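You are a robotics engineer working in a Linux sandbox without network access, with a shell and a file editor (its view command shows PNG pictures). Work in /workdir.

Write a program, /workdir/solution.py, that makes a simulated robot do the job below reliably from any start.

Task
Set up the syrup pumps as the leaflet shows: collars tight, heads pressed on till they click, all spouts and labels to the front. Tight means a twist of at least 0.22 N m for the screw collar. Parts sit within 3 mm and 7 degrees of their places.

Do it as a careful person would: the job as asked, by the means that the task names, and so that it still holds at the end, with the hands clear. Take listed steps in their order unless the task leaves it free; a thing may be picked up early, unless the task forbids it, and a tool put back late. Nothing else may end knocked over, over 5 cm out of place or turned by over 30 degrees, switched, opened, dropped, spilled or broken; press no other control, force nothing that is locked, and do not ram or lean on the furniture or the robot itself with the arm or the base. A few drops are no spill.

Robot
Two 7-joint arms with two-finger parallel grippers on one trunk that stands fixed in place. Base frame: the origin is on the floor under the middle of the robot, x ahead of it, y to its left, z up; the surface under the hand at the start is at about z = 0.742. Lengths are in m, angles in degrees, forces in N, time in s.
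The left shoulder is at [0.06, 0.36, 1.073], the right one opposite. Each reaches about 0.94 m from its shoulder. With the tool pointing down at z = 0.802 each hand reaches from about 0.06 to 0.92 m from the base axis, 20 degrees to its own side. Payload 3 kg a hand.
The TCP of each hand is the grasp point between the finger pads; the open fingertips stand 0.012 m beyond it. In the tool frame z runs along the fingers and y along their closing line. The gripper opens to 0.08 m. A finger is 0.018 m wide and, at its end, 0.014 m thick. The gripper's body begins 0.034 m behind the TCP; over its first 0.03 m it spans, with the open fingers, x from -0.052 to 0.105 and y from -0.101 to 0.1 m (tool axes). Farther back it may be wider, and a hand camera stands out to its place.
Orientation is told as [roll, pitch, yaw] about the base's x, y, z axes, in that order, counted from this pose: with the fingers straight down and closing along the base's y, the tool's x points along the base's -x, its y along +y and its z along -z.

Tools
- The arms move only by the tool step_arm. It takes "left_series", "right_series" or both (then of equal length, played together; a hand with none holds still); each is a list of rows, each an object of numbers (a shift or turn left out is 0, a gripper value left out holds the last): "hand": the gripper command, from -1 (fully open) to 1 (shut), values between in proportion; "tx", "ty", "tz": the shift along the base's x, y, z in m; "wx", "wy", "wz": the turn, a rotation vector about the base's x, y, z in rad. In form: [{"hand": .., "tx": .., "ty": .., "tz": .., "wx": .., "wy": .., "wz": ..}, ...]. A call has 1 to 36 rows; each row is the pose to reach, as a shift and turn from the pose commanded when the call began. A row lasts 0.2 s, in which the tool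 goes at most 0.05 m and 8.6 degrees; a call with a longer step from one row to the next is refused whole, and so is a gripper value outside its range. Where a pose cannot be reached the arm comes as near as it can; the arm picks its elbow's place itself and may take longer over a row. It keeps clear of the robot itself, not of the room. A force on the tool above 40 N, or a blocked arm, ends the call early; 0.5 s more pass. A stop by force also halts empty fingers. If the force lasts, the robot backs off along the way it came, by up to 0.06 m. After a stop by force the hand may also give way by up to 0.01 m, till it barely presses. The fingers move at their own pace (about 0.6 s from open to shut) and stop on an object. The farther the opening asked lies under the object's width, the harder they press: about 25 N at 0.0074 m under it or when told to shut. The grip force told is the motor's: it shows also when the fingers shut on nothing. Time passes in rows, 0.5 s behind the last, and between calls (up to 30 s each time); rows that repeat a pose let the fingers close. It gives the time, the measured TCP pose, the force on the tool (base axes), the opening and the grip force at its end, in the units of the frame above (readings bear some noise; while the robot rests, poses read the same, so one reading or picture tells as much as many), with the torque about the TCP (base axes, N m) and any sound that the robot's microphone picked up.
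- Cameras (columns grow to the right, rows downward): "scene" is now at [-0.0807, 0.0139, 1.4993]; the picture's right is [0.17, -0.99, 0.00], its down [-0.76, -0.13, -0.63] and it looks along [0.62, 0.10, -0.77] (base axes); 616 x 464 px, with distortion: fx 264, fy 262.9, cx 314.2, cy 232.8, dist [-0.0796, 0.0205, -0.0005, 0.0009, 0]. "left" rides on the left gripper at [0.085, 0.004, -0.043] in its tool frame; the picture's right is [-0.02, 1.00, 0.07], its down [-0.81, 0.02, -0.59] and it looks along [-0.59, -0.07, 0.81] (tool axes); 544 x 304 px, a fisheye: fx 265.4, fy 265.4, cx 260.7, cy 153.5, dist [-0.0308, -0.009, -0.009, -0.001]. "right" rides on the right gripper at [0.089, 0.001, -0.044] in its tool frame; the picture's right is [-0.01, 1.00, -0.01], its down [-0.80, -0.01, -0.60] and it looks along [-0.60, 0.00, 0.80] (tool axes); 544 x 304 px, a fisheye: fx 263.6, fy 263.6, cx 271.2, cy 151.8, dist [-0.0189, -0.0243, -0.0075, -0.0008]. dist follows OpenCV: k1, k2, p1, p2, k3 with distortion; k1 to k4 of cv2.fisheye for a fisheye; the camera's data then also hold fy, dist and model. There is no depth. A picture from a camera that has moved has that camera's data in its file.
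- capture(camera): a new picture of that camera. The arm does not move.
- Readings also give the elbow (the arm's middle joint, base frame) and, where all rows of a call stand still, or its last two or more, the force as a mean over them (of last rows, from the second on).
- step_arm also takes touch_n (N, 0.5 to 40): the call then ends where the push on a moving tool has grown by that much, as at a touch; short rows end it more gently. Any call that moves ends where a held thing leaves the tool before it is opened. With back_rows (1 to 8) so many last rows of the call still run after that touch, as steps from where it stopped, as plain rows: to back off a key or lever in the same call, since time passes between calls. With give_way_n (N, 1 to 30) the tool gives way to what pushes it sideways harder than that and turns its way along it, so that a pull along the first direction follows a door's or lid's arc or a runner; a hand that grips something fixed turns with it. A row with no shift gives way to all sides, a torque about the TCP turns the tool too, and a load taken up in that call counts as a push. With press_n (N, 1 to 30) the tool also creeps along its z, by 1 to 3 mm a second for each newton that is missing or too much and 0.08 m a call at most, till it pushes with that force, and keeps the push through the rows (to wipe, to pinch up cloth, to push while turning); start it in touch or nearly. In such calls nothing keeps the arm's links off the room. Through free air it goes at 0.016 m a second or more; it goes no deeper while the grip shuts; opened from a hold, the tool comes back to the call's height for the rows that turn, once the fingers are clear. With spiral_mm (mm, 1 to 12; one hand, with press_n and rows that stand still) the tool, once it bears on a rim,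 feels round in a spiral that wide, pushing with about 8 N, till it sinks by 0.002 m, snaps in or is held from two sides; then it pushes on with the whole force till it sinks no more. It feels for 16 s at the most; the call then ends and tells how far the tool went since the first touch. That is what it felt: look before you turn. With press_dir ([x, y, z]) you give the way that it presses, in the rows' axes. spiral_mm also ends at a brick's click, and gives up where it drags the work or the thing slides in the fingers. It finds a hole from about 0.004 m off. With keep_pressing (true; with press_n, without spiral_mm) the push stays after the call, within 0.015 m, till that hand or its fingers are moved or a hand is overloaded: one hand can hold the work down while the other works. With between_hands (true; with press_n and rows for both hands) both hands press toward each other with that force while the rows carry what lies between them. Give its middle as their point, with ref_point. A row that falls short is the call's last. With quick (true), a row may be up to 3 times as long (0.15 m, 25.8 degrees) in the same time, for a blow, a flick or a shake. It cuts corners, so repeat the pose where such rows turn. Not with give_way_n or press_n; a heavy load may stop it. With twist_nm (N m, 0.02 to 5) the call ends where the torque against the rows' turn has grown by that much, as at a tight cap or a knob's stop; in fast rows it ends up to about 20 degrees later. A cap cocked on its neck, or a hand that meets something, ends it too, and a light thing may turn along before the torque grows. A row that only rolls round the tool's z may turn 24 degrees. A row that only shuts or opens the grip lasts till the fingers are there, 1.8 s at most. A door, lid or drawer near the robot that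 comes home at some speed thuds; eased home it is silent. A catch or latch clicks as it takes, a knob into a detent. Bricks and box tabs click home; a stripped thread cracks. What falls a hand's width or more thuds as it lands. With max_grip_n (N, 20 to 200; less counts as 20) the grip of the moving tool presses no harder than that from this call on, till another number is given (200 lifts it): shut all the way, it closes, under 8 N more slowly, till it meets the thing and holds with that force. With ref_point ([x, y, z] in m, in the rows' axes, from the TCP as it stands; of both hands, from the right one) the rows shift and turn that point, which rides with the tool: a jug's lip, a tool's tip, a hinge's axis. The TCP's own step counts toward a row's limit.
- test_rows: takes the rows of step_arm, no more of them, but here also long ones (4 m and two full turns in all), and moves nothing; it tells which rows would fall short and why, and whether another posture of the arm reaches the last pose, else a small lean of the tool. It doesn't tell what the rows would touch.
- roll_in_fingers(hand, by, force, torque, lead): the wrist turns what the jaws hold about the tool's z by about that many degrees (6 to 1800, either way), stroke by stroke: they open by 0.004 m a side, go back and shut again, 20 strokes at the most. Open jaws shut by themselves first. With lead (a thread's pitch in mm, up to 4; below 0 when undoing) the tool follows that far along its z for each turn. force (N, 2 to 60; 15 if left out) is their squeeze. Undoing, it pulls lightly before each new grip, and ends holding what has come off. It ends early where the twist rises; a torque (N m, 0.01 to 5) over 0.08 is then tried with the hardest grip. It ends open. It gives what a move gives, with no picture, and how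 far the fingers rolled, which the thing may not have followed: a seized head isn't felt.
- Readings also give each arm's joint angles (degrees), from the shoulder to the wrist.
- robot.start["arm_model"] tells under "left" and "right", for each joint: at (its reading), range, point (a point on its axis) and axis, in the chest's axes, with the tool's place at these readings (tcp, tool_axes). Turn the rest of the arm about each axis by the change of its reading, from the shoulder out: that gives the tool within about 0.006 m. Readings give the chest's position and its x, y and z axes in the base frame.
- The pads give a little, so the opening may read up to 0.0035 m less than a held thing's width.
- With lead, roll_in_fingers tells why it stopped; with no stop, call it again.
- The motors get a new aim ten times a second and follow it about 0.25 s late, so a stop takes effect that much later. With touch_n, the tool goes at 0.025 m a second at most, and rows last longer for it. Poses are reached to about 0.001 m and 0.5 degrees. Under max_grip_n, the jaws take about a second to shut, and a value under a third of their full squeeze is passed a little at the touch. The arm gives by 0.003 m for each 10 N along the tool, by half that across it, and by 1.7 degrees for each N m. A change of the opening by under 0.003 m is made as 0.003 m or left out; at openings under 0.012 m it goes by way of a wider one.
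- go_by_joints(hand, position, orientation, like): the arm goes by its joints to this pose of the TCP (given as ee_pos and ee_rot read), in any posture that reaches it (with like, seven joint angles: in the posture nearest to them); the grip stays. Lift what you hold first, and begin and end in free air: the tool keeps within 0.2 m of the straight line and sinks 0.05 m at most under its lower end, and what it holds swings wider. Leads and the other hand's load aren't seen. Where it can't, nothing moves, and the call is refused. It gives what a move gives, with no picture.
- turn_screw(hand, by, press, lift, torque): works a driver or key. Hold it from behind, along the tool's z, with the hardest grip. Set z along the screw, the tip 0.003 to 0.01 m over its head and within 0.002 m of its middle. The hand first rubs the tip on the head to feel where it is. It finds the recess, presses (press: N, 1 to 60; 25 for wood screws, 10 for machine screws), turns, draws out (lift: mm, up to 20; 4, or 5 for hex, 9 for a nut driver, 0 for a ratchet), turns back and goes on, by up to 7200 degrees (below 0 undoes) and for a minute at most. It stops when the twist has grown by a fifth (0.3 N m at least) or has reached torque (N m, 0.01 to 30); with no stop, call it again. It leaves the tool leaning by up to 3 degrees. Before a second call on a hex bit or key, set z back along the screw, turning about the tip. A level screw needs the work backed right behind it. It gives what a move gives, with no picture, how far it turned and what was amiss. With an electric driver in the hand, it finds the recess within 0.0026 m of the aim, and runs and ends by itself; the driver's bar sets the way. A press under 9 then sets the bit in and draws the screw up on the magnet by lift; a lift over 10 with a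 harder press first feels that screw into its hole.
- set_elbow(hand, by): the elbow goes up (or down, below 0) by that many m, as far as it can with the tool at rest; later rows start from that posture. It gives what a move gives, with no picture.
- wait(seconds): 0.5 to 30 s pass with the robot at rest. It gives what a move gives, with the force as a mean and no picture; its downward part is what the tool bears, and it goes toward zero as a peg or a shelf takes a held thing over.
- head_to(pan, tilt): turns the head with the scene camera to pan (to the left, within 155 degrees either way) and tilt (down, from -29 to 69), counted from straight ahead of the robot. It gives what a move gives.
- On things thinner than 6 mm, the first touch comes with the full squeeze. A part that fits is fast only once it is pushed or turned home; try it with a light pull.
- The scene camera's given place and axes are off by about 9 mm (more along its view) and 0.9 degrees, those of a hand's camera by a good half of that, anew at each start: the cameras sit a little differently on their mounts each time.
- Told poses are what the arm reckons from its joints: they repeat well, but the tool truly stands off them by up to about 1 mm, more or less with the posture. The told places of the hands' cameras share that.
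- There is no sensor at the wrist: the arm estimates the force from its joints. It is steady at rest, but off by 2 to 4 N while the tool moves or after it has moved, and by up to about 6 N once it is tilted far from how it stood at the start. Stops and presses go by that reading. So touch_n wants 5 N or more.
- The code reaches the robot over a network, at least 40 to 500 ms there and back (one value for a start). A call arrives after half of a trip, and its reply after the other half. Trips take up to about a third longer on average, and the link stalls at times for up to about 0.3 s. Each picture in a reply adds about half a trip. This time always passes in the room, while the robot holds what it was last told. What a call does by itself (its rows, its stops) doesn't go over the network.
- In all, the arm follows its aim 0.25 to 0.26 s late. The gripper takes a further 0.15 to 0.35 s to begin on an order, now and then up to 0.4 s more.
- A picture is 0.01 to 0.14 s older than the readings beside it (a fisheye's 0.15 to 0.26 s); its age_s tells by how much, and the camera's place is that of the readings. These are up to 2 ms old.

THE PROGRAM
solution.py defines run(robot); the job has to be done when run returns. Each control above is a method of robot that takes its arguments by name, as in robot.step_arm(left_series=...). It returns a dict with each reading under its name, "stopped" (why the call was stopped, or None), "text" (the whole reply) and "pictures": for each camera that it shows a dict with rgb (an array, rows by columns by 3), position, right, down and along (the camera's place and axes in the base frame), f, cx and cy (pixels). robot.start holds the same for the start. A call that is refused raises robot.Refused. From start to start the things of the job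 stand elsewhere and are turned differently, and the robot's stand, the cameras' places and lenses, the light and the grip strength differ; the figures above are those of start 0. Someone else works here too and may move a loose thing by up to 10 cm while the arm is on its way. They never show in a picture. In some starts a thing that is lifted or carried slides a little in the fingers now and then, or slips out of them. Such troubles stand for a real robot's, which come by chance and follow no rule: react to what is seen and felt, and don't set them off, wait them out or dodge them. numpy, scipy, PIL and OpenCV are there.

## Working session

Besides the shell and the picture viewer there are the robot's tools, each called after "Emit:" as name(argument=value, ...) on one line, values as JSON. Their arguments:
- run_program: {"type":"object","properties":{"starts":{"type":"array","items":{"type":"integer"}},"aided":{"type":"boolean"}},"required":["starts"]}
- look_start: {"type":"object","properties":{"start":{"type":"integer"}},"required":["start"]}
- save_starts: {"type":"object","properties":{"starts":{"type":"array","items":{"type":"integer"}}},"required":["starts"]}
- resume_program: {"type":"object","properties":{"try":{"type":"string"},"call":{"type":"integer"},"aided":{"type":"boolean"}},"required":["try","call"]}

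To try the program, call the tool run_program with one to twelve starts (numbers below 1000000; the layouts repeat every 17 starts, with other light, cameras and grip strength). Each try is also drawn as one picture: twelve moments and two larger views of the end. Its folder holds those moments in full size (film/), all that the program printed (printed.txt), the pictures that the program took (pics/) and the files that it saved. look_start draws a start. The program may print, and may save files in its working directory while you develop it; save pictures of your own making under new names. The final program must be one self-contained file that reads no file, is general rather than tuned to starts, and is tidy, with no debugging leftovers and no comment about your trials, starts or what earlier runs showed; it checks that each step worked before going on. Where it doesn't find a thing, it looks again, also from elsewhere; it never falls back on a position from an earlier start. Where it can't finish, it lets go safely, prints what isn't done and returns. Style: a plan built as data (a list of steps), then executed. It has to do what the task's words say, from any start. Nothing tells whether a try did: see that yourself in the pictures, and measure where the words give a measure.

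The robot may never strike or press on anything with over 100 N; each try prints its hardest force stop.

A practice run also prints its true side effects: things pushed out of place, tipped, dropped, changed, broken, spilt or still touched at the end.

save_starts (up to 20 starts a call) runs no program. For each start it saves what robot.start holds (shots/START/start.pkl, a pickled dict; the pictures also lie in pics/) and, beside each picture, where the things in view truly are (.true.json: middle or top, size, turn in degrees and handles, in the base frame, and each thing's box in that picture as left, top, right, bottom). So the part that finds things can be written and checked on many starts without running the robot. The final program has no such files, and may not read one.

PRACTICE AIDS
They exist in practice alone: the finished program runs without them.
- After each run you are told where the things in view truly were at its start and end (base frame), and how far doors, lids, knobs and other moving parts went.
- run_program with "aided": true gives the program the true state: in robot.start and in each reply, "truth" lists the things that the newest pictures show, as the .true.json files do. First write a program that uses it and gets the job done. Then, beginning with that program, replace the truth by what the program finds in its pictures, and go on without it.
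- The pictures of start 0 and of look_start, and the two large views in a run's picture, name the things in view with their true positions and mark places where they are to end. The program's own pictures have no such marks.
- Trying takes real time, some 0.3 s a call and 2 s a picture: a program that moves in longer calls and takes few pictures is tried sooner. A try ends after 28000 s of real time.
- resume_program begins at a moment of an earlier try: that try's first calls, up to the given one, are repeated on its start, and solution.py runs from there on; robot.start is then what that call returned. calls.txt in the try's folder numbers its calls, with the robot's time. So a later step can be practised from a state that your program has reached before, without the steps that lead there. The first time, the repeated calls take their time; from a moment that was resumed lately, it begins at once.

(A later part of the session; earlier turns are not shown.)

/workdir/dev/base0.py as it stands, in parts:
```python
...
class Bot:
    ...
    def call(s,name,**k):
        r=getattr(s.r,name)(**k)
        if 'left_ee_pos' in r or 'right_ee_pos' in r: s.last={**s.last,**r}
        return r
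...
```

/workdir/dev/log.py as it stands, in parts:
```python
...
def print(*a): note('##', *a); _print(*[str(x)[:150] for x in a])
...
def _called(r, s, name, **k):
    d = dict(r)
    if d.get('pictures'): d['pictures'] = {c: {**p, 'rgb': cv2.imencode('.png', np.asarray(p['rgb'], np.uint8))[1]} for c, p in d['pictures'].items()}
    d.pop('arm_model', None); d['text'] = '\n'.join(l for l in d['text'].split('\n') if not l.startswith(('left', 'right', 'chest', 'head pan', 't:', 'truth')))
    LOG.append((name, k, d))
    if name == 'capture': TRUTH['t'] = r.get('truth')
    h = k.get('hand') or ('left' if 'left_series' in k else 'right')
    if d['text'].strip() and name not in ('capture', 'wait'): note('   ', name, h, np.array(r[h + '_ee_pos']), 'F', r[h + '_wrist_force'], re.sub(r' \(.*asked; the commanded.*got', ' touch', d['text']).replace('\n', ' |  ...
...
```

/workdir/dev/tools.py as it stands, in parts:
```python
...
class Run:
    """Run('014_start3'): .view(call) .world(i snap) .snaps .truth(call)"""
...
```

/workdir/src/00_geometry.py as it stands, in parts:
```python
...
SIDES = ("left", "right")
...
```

```bash
cd /workdir && cat dev/tools.py; cat dev/exp6.py | head -60; ls runs | tail -20; ls tmp | head -80; df -h . | tail -1
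```

```text
import sys,pickle,time,glob,json; sys.path.insert(0,'/workdir/dev')
import lib
from lib import *
np.set_printoptions(suppress=True,linewidth=200)
def overlay(v,bodies,sc=2,others=None,reach=None,crop=None,flip=True):
    im=cv2.resize(np.clip(v.image,0,255).astype(np.uint8)[...,::-1],None,fx=sc,fy=sc,interpolation=cv2.INTER_CUBIC)
    for b in bodies:
        e=visible_edges(b,v,[o for o in (others or bodies) if o is not b],b.kind in('rack','trough'),2000)
        for p in e.pixels: cv2.circle(im,tuple(np.int32(((p+.5)*sc-.5)*16)),10,(0,255,0),-1,cv2.LINE_AA,4)
        if reach:
            o,m=match_edges(b,v,e,reach)
            for p,w in zip(e.pixels+e.normals*o[:,None],m):
                if w>.3: cv2.circle(im,tuple(np.int32(((p+.5)*sc-.5)*16)),8,(0,0,255),-1,cv2.LINE_AA,4)
    if crop:
        c=v.project(bodies[0].middle)[0]*sc; im=cv2.getRectSubPix(im,(crop[0],crop[1]),(float(round(np.clip(c[0],0,im.shape[1]-1))),float(round(np.clip(c[1],0,im.shape[0]-1)))))
    return np.ascontiguousarray(im[::-1,::-1] if flip else im)
def grid(ims,cols,out):
    H=max(i.shape[0] for i in ims);W=max(i.shape[1] for i in ims)
    ims=[np.pad(i,((0,H-i.shape[0]),(0,W-i.shape[1]),(0,0))) for i in ims]
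    while len(ims)%cols: ims.append(ims[0]*0)
    cv2.imwrite(out,np.vstack([np.hstack(ims[i:i+cols]) for i in range(0,len(ims),cols)]))
def truth_bodies(truth):
    s=[t['size'][0]/.22 for t in truth if 'trough' in t['name']]+[t['size'][2]/.155 for t in truth if 'stem' in t['name']][:1]; s=np.mean(s); out=[]
    for t in truth:
        if t['name'].split()[-1] not in('trough','plate','bottle','stem','collar','head'): continue
        a,k=t['name'].split(); sh=shape_of(k); R=turn(Z,t['yaw']+(90 if k!='plate' else 90))
        b=Body(k,sh,shift(t['centre'])@R@shift(-s*sh.middle),s,COLOURS[k],a if a in FLAVOURS else None); b.tilt=t['tilt']; out.append(b)
    return out
def tool_of(r,h): return pose(Rotation.from_euler('xyz',r[h+'_ee_rot'],degrees=True).as_matrix(),r[h+'_ee_pos'])@DOWN
SURV=[34,35,36,20,21,22,23,24,25,26,27,28,29,30,31]
def load_survey(n):
    d=pickle.load(open(glob.glob(f'/workdir/runs/00[67]_start{n}/survey.pkl')[-1],'rb')); M={h:Mount() for h in SIDES}; V=[]
    for x in d[1:]:
        h=x['cam']; V.append(View(x['pic'],M[h],tool_of(x['read'],h),.08)); V[-1].side=h
    return V,M,d[0]['truth']
PAL=dict(vivid=(60,0,255),dark=(0,0,0),white=(255,255,255),wood=(0,170,0),table=(200,120,60))
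def labels(v,flip=True):
    c=v.colours; im=sum(c[k][...,None]*np.array(PAL[k]) for k in PAL)+np.clip(1-sum(c[k] for k in PAL),0,1)[...,None]*128
    return np.clip(im,0,255).astype(np.uint8)[::-1,::-1]
def load_cal(n):
    V,M,T=load_survey(n); W=World(); W.scale,W.table,rp,m=pickle.load(open('/workdir/tmp/cals.pkl','rb'))[n]; W.table_slack=1e-6
    for h in M: M[h].error,M[h].table_tint=m[h]; M[h].known=True
    W.known.append(replace(W.new_body('rack'),pose=rp)); return W,V,T
def best_views(b,V,k=1): return sorted([v for v in V if v.unhidden(b.to_base(b.shape.corners),[]).all()] or V,key=lambda v:np.linalg.norm(v.eye-b.middle))[:k]
from scipy.spatial import cKDTree
def paramfit(P,mk,inst,reaches,slack=LEVEL_SLACK,spacing=4.):
    """inst: (body, views, others)"""
    K=list(P); n=len(K); S=lambda P:Shape(mk(type('g',(),P)),spacing)
    for reach in reaches:
        sh=S(P); tree=cKDTree(sh.edge_points); D=[]
        for k in K:
            s2=S({**P,k:P[k]+.002}); dd,i=cKDTree(s2.edge_points).query(sh.edge_points); D.append(np.where(dd[:,None]<1e-5,(s2.edge_points[i]-sh.edge_points)/.002,0))
        D=np.array(D); N=n+6*len(inst); A=np.zeros((N,N)); g=np.zeros(N); A[range(n),range(n)]=.5; res=[]
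        for j,(b,V,oth) in enumerate(inst):
            b.shape=sh; Db=b.scale*D@b.pose[:3,:3].T; wv=n+6*j+np.arange(6); wh=np.r_[np.arange(n),wv]; A[wv,wv]+=1/slack**2; ws=[]
            for v in V:
                e,o,w=edge_equations(b,v,oth,reach); idx=tree.query(b.to_model(e.points))[1]
                rows=np.column_stack([np.einsum('kni,ni->nk',Db[:,idx],e.gains),motion_rows(e,b.pose[:3,3])])
                A[np.ix_(wh,wh)]+=.25*rows.T@(rows*w[:,None]); g[wh]+=.25*rows.T@(o*w); ws+=list(w)
            res.append(np.mean(ws))
        st=np.linalg.solve(A,g)
        for i,k in enumerate(K): P[k]+=st[i]
        for j,(b,V,oth) in enumerate(inst): b.pose=nudged(b.pose,st[n+6*j:][:6])
    print(np.round(res,2),{k:round(float(x),1) for k,x in P.items()})
def line_pose(bs,z):
    p=np.array(sorted([b.pose[:3,3] for b in bs],key=lambda c:c[1])); return shift((*(p[0]+p[-1])[:2]/2,z))@turn(Z,heading(p[-1]-p[0])-90)
def err(b,T):
    c=[t for t in T if t['name'].endswith(b.kind) and (not b.flavour or b.flavour in t['name'])]
    if not c: return None
    t=min(c,key=lambda t:np.linalg.norm(b.middle-t['centre'])); per={'trough':180,'stem':1e-9,'collar':1e-9}.get(b.kind,360)
    return np.r_[(b.middle-t['centre'])*1e3,(heading(-b.pose[:3,1])-t['yaw']+per/2)%per-per/2,angle_between(b.pose[:3,2],Z)-t['tilt']].round(1)
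def load_found(n): return [Body(k,shape_of(k),p,s,COLOURS[k],f) for k,f,p,s in pickle.load(open(f'/workdir/tmp/found{n}.pkl','rb'))]
def crops(b,views,oth,size=95,sc=2,reach=None):
    ims=[]
    for v in views:
        p=np.clip(v.project(b.middle)[0],size/2-5,v.size-size/2+5).round()
        for im in(overlay(v,[b] if reach else [],sc,oth,reach,flip=False),cv2.resize(labels(v)[::-1,::-1],None,fx=sc,fy=sc)): ims.append(cv2.getRectSubPix(im,(int(size*sc),)*2,tuple(map(float,p*sc))))
    return ims
class Run:
    """Run('014_start3'): .view(call) .world(i snap) .snaps .truth(call)"""
    def __init__(s,name):
        s.name=name; d=pickle.load(open(glob.glob(f'/workdir/runs/*{name}/log.pkl')[-1],'rb')); s.__dict__.update(log=d['log'],snaps=d['snaps'],start=d['start'],w=d['world'])
        s.M={h:Mount(e,True,t) for h,(e,t) in d['mounts'].items()}; s.caps=[i+1 for i,l in enumerate(s.log) if l[0]=='capture']
        cur=dict(s.start)
        for l in s.log: cur.update(l[2]); l[2].update({k:v for k,v in cur.items() if k.startswith(('left_','right_'))})
    @lru_cache(40)
    def view(s,c):
        n,k,d=s.log[c-1]; h=k['camera']; p=d['pictures'][h]; v=View({**p,'rgb':cv2.imdecode(p['rgb'],1)},s.M[h],tool_of(d,h),d[h+'_width']); v.call=c; v.side=h; return v
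    def truth(s,c): return s.log[c-1][2].get('truth')
    def at(s,c,tag=None):
        return s.state([x for x in s.snaps if x[0]<=c and tag in(None,x[1])][-1])
    def state(s,x):
        W=World(); W.table,W.scale,W.outline,W.bare=(*s.w,None)[:4]; W.table_slack=1e-6
        W.known=[Body(k,shape_of(k),p,sc,COLOURS[k],f,*r) for k,f,p,sc,*r in x[2]]
        return W,(W.known[x[3]] if x[3] is not None else None),[s.view(i) for i in x[4]]
import pickle
np.set_printoptions(suppress=True,precision=4,linewidth=200)
def revive(robot,name):
    d=pickle.load(open(f'/workdir/runs/{name}/log.pkl','rb')); cur=dict(robot.start)
    class P: start=d['start']; Refused=robot.Refused
    rig=Rig(P); rig.link.robot=robot; rig.link.readings.update(cur); rig.link.call('wait',seconds=.5)
    for a in rig.arms: a.aim=a.pose
    return rig
def say(a,tag,r): print(tag,a.pose[:3,3],'F',a.reading('wrist_force'),'t',round(r['t'],1),' | '.join(l[:20] if l.startswith('stopped in') and 'touch' in l else l for l in r['text'].split('\n') if not l.startswith(('left_','right_','chest','head pan','t:','truth')))[:300])
def tru(rig,a,name):
    t=[t for t in rig.link.call('capture',camera=a.side)['truth'] if name in t['name']]
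    t=min(t,key=lambda t:np.linalg.norm(t['centre']-a.pose[:3,3])); print('   ',t['centre'],t['yaw'],t['tilt'])
def run(robot):
    rig=revive(robot,'015_start3'); R=rig.arms[1]; P=R.pose; face=R.opening<.02; depth=.020 if face else .028
    for off in ((0,0),(-2,1),(2,-1),(1,2.5)):
        Q=shift(np.array([*off,0])*MM)@P; R.move(Q)
        r=R.follow(R.route(shift(-depth*Z)@Q,TOUCH_SPEED),touch_n=5.5); say(R,f'feel{off}',r)
        if r['stopped']: r=R.follow([R.pose]*3,press_n=8,spiral_mm=4,press_dir=[0,0,-1]); say(R,'spiral',r)
        tru(rig,R,'honey plate')
        if off==(0,0) and R.pose[2,3]<P[2,3]-.017:
            Q=shift(.001*Z)@R.pose; R.move(Q)
            for d in ((X,-X,X,-X) if face else (Y,-Y)):
                for k in range(1,9):
                    r=R.follow([shift(d*.0005*k)@Q]*3); print('  ',R.pose[:2,3],R.reading('wrist_force')[:2],end='')
                    if np.linalg.norm(R.reading('wrist_force')[:2])>6: break
                print(); R.follow([Q]*2)
        R.move(shift((P[2,3]-R.pose[2,3])*Z)@R.pose)
007_start35
007_start36
008_start0
009_start0
010_start0
011_start0
012_start0
013_start0
014_start3
014_start5
015_start3
015_start5
015_start8
016_start3
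017_start3
018_start3
019_start0
019_start3
019_start5
019_start8
P.json
a.png
b.png
c.py
cal0.pkl
cal1.pkl
cals.pkl
col.py
fix.pkl
found20.pkl
found21.pkl
found22.pkl
found23.pkl
found24.pkl
found25.pkl
found26.pkl
found27.pkl
found28.pkl
found29.pkl
found30.pkl
found31.pkl
found34.pkl
found35.pkl
found36.pkl
k.py
lf.py
mkcal.py
o1
o1.py
o2
ov.py
ov0.png
ov1.png
ov2.png
ov2.py
rackfit.py
src_ctx3
t.py
tc.py
tf.py
tp.py
tp2.py
/dev/vda        252G  2.4G   79G   3% /
```

```bash
cd /workdir && cut -c1-170 runs/019_start3/log.txt | sed -n '150,330p'
```

```text
[467]    remeasure True 0.49 0.52 moved 0.4 0.5 err 0.0 0.4 -0.4 yaw -0 tilt 0/0
[467] STEP seat the collar (bay 2) t 1090 cpu 103
[473]    confirm True 0.8 0.8 0.8 moved 0.1 0.0 err -0.7 -0.4 -0.4 yaw -0 tilt 0/0
[473]    legs [('left', 43, 0, 'lean', 0, [0.648, 0.002, 0.866])] True from [ 0.451 -0.219  0.758]
[479]    confirm True 0.6 0.6 0.79 moved 0.2 0.0 err -0.5 -0.5 -0.4 yaw 0 tilt 0/0
[484]    measure_load  0.57 0.56 0.26 max 0.57 moved 0.6 0.7 err 0.2 -0.2 -0.1 yaw 0 tilt 0/1
[486]    lowered [-0.3 -0.4  0.1]
[494]    confirm True 0.4 0.42 0.42 moved 0.6 0.0 err 0.1 -0.3 -0.5 yaw 0 tilt 0/0
[494] STEP tighten the collar (bay 2) t 1147 cpu 106
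[499]     roll_in_fingers left [0.6475 0.0024 0.8847] F [-1.9, 0.6, -1.7] fingers rolled: 180.0 | strokes: 3
[501]     roll_in_fingers left [0.6471 0.0028 0.8855] F [0.4, 0.2, -0.9] fingers rolled: 180.0 | strokes: 3
[503]     roll_in_fingers left [0.647  0.0023 0.8851] F [0.3, 2.6, -2.3] fingers rolled: 180.0 | strokes: 3
[505]     roll_in_fingers left [0.6453 0.002  0.8861] F [0.8, 0.6, -1.0] fingers rolled: 180.0 | strokes: 3
[507]     roll_in_fingers left [0.647  0.0019 0.8865] F [-0.2, 1.3, -0.8] fingers rolled: 32.0 | strokes: 2 | stopped: the twist at the wrist rose to the torque asked for
[521]    torque -0.08 0.0554
[531]    torque 0.19 0.0413
[540]    torque 0.25 0.0413
[549]    torque 0.26 0.0417
[560]    remeasure True 0.41 0.41 moved 1.4 3.1 err -0.2 0.2 -0.7 yaw -0 tilt 0/0
[560]    remeasure True 0.47 0.48 moved 0.6 1.1 err 0.1 0.5 -0.4 yaw 0 tilt 0/0
[560]    remeasure True 0.42 0.43 moved 0.8 0.9 err 0.0 0.6 -0.4 yaw -0 tilt 0/0
[560] STEP seat the collar (bay 3) t 1326 cpu 108
[565]    confirm True 0.8 0.8 0.82 moved 0.2 0.0 err 0.0 -0.1 -0.4 yaw 0 tilt 0/0
[565]    legs [('left', 43, 0, 'lean', 0, [0.649, -0.08, 0.866])] True from [ 0.455 -0.092  0.758]
[569]    confirm True 0.62 0.62 0.81 moved 0.1 0.0 err 0.1 -0.2 -0.4 yaw -0 tilt 0/0
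[574]    measure_load  0.6 0.62 0.27 max 0.62 moved 0.0 0.4 err 0.1 0.1 -0.6 yaw 0 tilt 0/0
[576]     step_arm left [ 0.648  -0.0803  0.8947] F [-0.5, 2.9, 0.7] stopped in row 25 touch
[577]     step_arm left [ 0.6482 -0.0805  0.8886] F [0.2, 1.6, -0.5] the left tool went since the first touch: [-0.0003, 0.0, -0.0059] | stopped in row 3 (left hand): it 
[577]    lowered [-0.3 -0.5  0. ]
[585]    confirm True 0.47 0.48 0.48 moved 0.1 0.0 err -0.6 -0.4 -0.5 yaw -0 tilt 0/0
[585] STEP tighten the collar (bay 3) t 1382 cpu 111
[593]     roll_in_fingers right [ 0.6479 -0.0808  0.8848] F [-1.2, 1.6, 1.6] fingers rolled: 180.0 | strokes: 2
[595]     roll_in_fingers right [ 0.6484 -0.08    0.8852] F [0.2, 0.1, 0.3] fingers rolled: 180.0 | strokes: 2
[597]     roll_in_fingers right [ 0.648  -0.0815  0.8851] F [1.0, -0.1, -1.0] fingers rolled: 180.0 | strokes: 2
[599]     roll_in_fingers right [ 0.6488 -0.0816  0.8846] F [-0.9, -0.6, -1.2] fingers rolled: 180.0 | strokes: 2
[601]     roll_in_fingers right [ 0.6487 -0.0795  0.8857] F [-0.7, 0.8, 1.3] fingers rolled: 48.0 | strokes: 2 | stopped: the twist at the wrist rose to the torque asked 
[615]    torque 0.17 0.0566
[625]    torque 0.38 0.0425
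[634]    torque 0.31 0.0421
[643]    torque 0.29 0.0417
[652]    torque 0.34 0.0413
[661]    torque 0.42 0.0413
[670]    torque 0.51 0.0413
[679]    torque 0.53 0.0417
[690]    remeasure True 0.44 0.42 moved 0.6 3.7 err -0.2 -0.3 0.3 yaw -0 tilt 0/0
[690]    remeasure True 0.64 0.66 moved 0.8 1.7 err -0.2 -0.1 -0.4 yaw -0 tilt 0/0
[690]    remeasure True 0.46 0.47 moved 0.2 0.9 err -0.3 -0.2 -0.4 yaw 0 tilt 0/0
[690] STEP seat the head (bay 1) t 1614 cpu 113
[697]    confirm True 0.83 0.83 0.86 moved 0.1 0.1 err -0.5 -0.5 -0.4 yaw 0 tilt 0/0
[697]    legs [('left', 33, 0, 'lean', 0, [0.644, 0.085, 0.906])] True from [0.664 0.335 0.773]
[701]    confirm True 0.65 0.66 0.74 moved 0.2 0.0 err -0.3 -0.5 -0.4 yaw 0 tilt 0/0
[706]    measure_load  0.54 0.55 0.32 max 0.55 moved 0.4 1.1 err -0.0 0.5 -0.6 yaw -0 tilt 1/0
[708]     step_arm left [0.6444 0.0855 0.9377] F [0.2, 2.9, -2.6] stopped in row 10 touch
[708]    lowered [-0.1  0.2  6.9]
[709]     step_arm left [0.6462 0.085  0.931 ] F [-6.9, 7.4, 29.8] heard: snap
[711] ## seat the head (bay 1): the left arm did not arrive: it fell short
[713]    recovered
[723]    remeasure True 0.6 0.62 moved 0.4 2.2 err -0.2 0.5 -0.7 yaw 0 tilt 0/0
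[731]    remeasure True 0.57 0.66 moved 1.7 1.1 err -0.2 0.3 0.6 yaw -1 tilt 0/0
[731] STEP press the head (bay 1) t 1699 cpu 119
[731] STEP seat the head (bay 2) t 1699 cpu 119
[736]    confirm True 0.81 0.81 0.84 moved 0.2 0.1 err -0.2 -0.1 -0.4 yaw -0 tilt 0/0
[736]    legs [('left', 33, 0, 'lean', 0, [0.647, 0.003, 0.906])] True from [0.676 0.28  0.773]
[740]    confirm True 0.68 0.68 0.75 moved 0.1 0.1 err -0.1 -0.1 -0.4 yaw -0 tilt 0/0
[746]    measure_load  0.58 0.61 0.29 max 0.61 moved 0.2 0.4 err 0.1 0.4 -0.5 yaw 0 tilt 0/0
[748]     step_arm left [0.6473 0.0034 0.9365] F [1.4, 1.7, -2.4] stopped in row 10 touch
[748]    lowered [0.3 0.2 6.1]
[749]     step_arm left [0.6499 0.0029 0.9306] F [-5.7, 7.0, 30.0] heard: snap
[751] ## seat the head (bay 2): the left arm did not arrive: it fell short
[753]    recovered
[763]    remeasure True 0.51 0.52 moved 0.1 2.7 err -0.1 0.2 -0.7 yaw -0 tilt 0/0
[771]    remeasure True 0.5 0.63 moved 3.6 1.3 err -0.4 -0.1 0.8 yaw 0 tilt 0/0
[771] STEP press the head (bay 2) t 1780 cpu 123
[771] STEP seat the head (bay 3) t 1780 cpu 123
[778]    confirm True 0.79 0.79 0.79 moved 0.5 0.1 err -0.6 0.1 0.7 yaw -0 tilt 0/0
[778]    legs [('left', 33, 1, 'lean', 0, [0.649, -0.079, 0.906])] True from [0.724 0.155 0.761]
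[782]    confirm True 0.49 0.54 0.56 moved 0.2 0.1 err -0.4 0.2 0.7 yaw -0 tilt 0/0
[788]    measure_load  0.83 0.84 0.17 max 0.84 moved 0.7 1.3 err 0.9 -0.2 0.1 yaw 0 tilt 1/0
[790]     step_arm left [ 0.6493 -0.0791  0.9367] F [-0.8, -1.3, -3.0] stopped in row 10 touch
[790]    lowered [0.6 0.  6.9]
[791]     step_arm left [ 0.6502 -0.0801  0.9303] F [-2.4, 7.5, 29.1] heard: snap
[793] ## seat the head (bay 3): the left arm did not arrive: it fell short
[795]    recovered
[808]    remeasure True 0.57 0.57 moved 0.6 0.0 err 0.3 0.5 0.3 yaw 0 tilt 0/0
[816]    remeasure True 0.62 0.66 moved 1.4 0.1 err 0.2 -0.4 0.2 yaw 0 tilt 1/0
[816] STEP press the head (bay 3) t 1868 cpu 128
[818] ## All steps are done.
[818] END cpu 128
```

```bash
cd /workdir && cat > tmp/t.py <<'E'
import sys; sys.path.insert(0,'/workdir/dev')
from tools import *
r=Run('019_start3')
for c in list(range(706,715))+list(range(574,581)):
    n,k,d=r.log[c-1]
    rows=k.get('left_series') or k.get('right_series')
    print(c,n,{a:b for a,b in k.items() if 'series' not in a}, len(rows) if rows else '', {a:round(b,4) for a,b in rows[-1].items()} if rows else '', d['left_ee_pos'],d['left_wrist_force'],d['left_width'],repr(d['text'][:400]))
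E
python3 tmp/t.py
```

```text
706 capture {'camera': 'left'}   [0.6449, 0.0851, 0.9615] [1.0, 1.7, -1.3] 0.0316 'taken'
707 step_arm {'touch_n': 9} 2 {'tx': -0.0004, 'ty': 0.0001, 'tz': -0.002, 'wx': 0.011, 'wy': 0.0145, 'wz': 0.0057} [0.6436, 0.0859, 0.9594] [0.2, 1.8, -1.4] 0.0316 ''
708 step_arm {'touch_n': 5.5} 11 {'tx': 0.0003, 'ty': -0.0002, 'tz': -0.0307, 'wx': 0.0008, 'wy': 0.0019, 'wz': -0.0004} [0.6444, 0.0855, 0.9377] [0.2, 2.9, -2.6] 0.0316 "stopped in row 10 (left hand): the force on the tool changed by as much as was asked; the commanded pose now lies on the row's line, as far along as the tool got"
709 step_arm {'press_n': 30, 'press_dir': [0, 0, -1]} 10 {'tx': 0.0, 'ty': 0.0, 'tz': 0.0, 'wx': 0.0, 'wy': 0.0, 'wz': 0.0} [0.6462, 0.085, 0.931] [-6.9, 7.4, 29.8] 0.0316 'heard: snap'
710 step_arm {} 2 {'tx': 0.0, 'ty': 0.0, 'tz': 0.0, 'wx': 0.0, 'wy': 0.0, 'wz': 0.0, 'hand': -0.263} [0.6476, 0.0853, 0.9312] [0.1, 2.7, 0.0] 0.0507 ''
711 step_arm {} 4 {'tx': 0.0009, 'ty': 0.0001, 'tz': 0.0257, 'wx': -0.0011, 'wy': -0.0012, 'wz': 0.0} [0.6452, 0.0854, 0.9393] [1.5, 1.4, -1.5] 0.0507 ''
712 step_arm {} 2 {'tx': 0.0, 'ty': 0.0, 'tz': 0.0, 'wx': 0.0, 'wy': 0.0, 'wz': 0.0, 'hand': -0.4675} [0.6452, 0.0855, 0.9392] [1.4, 1.2, -1.5] 0.0589 ''
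713 step_arm {} 2 {'tx': 0.0, 'ty': 0.0, 'tz': 0.0, 'wx': 0.0, 'wy': 0.0, 'wz': 0.0, 'hand': -1.0} [0.6452, 0.0855, 0.9392] [1.5, 1.3, -1.5] 0.0589 ''
714 step_arm {} 4 {'tx': 0.0, 'ty': 0.0001, 'tz': 0.0274, 'wx': 0.0, 'wy': 0.0, 'wz': 0.0} [0.6446, 0.0858, 0.9663] [-0.3, 0.4, 0.7] 0.0589 ''
574 capture {'camera': 'left'}   [0.6489, -0.0801, 0.9594] [0.2, 0.7, -1.1] 0.0417 'taken'
575 step_arm {'touch_n': 9} 2 {'tx': -0.0004, 'ty': 0.0002, 'tz': 0.0003, 'wx': -0.0032, 'wy': 0.002, 'wz': 0.0048} [0.6479, -0.0801, 0.9597] [-1.4, 1.1, -0.2] 0.0417 ''
576 step_arm {'touch_n': 5.5} 25 {'tx': 0.0002, 'ty': 0.0001, 'tz': -0.0731, 'wx': -0.0011, 'wy': 0.0007, 'wz': -0.0014} [0.648, -0.0803, 0.8947] [-0.5, 2.9, 0.7] 0.0417 "stopped in row 25 (left hand): the force on the tool changed by as much as was asked; the commanded pose now lies on the row's line, as far along as the tool got"
577 step_arm {'press_n': 8, 'press_dir': [0, 0, -1], 'spiral_mm': 4} 3 {'tx': 0.0, 'ty': 0.0, 'tz': 0.0, 'wx': 0.0, 'wy': 0.0, 'wz': 0.0} [0.6482, -0.0805, 0.8886] [0.2, 1.6, -0.5] 0.0417 'the left tool went since the first touch: [-0.0003, 0.0, -0.0059]\nstopped in row 3 (left hand): it sank and bears again, or is held from two sides; the commanded pose is now the measured one'
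578 step_arm {} 2 {'tx': 0.0, 'ty': 0.0, 'tz': 0.0, 'wx': 0.0, 'wy': 0.0, 'wz': 0.0, 'hand': -0.4241} [0.6482, -0.0805, 0.8885] [0.3, 1.8, -1.1] 0.0566 ''
579 step_arm {} 4 {'tx': 0.0001, 'ty': 0.0, 'tz': 0.0239, 'wx': 0.0, 'wy': 0.0, 'wz': 0.0} [0.6482, -0.0809, 0.9123] [-0.3, 1.2, -1.3] 0.0566 ''
580 step_arm {} 5 {'tx': -0.0001, 'ty': -0.0003, 'tz': 0.0362, 'wx': 0.0, 'wy': 0.0, 'wz': 0.0} [0.6482, -0.0809, 0.9487] [-0.6, 2.5, -1.6] 0.0566 ''
```

```bash
cd /workdir && cat > tmp/t.py <<'E'
import sys; sys.path.insert(0,'/workdir/dev')
from tools import *
for name in ('019_start0','019_start8','015_start8','019_start3','019_start5'):
    r=Run(name); ff=[d[h+'_finger_force'] for n,k,d in r.log for h in SIDES]; print(name,len(r.log),'max grip',np.percentile(ff,99))
    for c,(n,k,d) in enumerate(r.log,1):
        if 'left the tool' in (d['stopped'] or ''):
            h=k.get('hand') or ('left' if 'left_series' in k else 'right')
            print('  ',c,n,h,r.log[c-3][2][h+'_ee_pos'],r.log[c-2][2][h+'_ee_pos'],d[h+'_ee_pos'],d[h+'_width'],d['heard'] if 'heard' in d else '',d['stopped'][:80])
E
python3 tmp/t.py; ls -la --time-style=full-iso runs/019_start*/log.txt runs/018_start3/printed.txt; grep -n "torque\|roll_in" runs/019_start3/log.txt | head -12 | cut -c1-150
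```

```text
019_start0 368 max grip 24.865
   129 step_arm left [0.5248, -0.256, 0.7758] [0.5247, -0.256, 0.7757] [0.525, -0.2559, 0.8415] 0.0171  stopped in row 6 (left hand): the held thing left the tool; the commanded pose i
019_start8 424 max grip 41.253
   93 go_by_joints right [0.5697, -0.2376, 0.7812] [0.5697, -0.2377, 0.9218] [0.5728, -0.2331, 0.9221] 0.0 thud stopped (right hand): the held thing left the tool; the commanded pose is now th
   132 step_arm right [0.5366, -0.2366, 0.7641] [0.5365, -0.2366, 0.7641] [0.5358, -0.2366, 0.8811] 0.0367  stopped in row 11 (right hand): the held thing left the tool; the commanded pose
   215 step_arm right [0.5816, -0.3103, 0.7813] [0.5816, -0.3103, 0.7812] [0.5817, -0.3104, 0.8646] 0.0178  stopped in row 8 (right hand): the held thing left the tool; the commanded pose 
015_start8 306 max grip 41.5
019_start3 818 max grip 39.4
019_start5 566 max grip 40.4
-rw-r--r-- 1 agent agent  2819 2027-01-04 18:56:29.997058782 +0000 runs/018_start3/printed.txt
-rw-r--r-- 1 agent agent  6710 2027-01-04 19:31:05.693146331 +0000 runs/019_start0/log.txt
-rw-r--r-- 1 agent agent 17763 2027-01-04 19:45:39.625183192 +0000 runs/019_start3/log.txt
-rw-r--r-- 1 agent agent 30749 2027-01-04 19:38:53.373166057 +0000 runs/019_start5/log.txt
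-rw-r--r-- 1 agent agent  8713 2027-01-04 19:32:59.197151119 +0000 runs/019_start8/log.txt
137:[388]     roll_in_fingers left [0.6447 0.086  0.8852] F [-0.1, 1.6, 0.0] fingers rolled: 180.0 | strokes: 3
138:[390]     roll_in_fingers left [0.644  0.0852 0.8848] F [2.3, 1.9, 0.7] fingers rolled: 180.0 | strokes: 3
139:[392]     roll_in_fingers left [0.6444 0.0843 0.885 ] F [-0.9, 1.6, -2.0] fingers rolled: 180.0 | strokes: 3
140:[394]     roll_in_fingers left [0.6445 0.0849 0.8844] F [0.7, 0.2, -1.1] fingers rolled: 180.0 | strokes: 3
141:[396]     roll_in_fingers left [0.6447 0.0848 0.8859] F [1.2, 0.8, -1.3] fingers rolled: 59.0 | strokes: 2 | stopped: the twist at the wrist rose 
142:[410]    torque -0.19 0.0554
143:[420]    torque 0.12 0.0417
144:[429]    torque 0.09 0.0413
145:[438]    torque 0.04 0.0413
146:[447]    torque 0.17 0.0413
147:[456]    torque 0.29 0.0413
159:[499]     roll_in_fingers left [0.6475 0.0024 0.8847] F [-1.9, 0.6, -1.7] fingers rolled: 180.0 | strokes: 3
```

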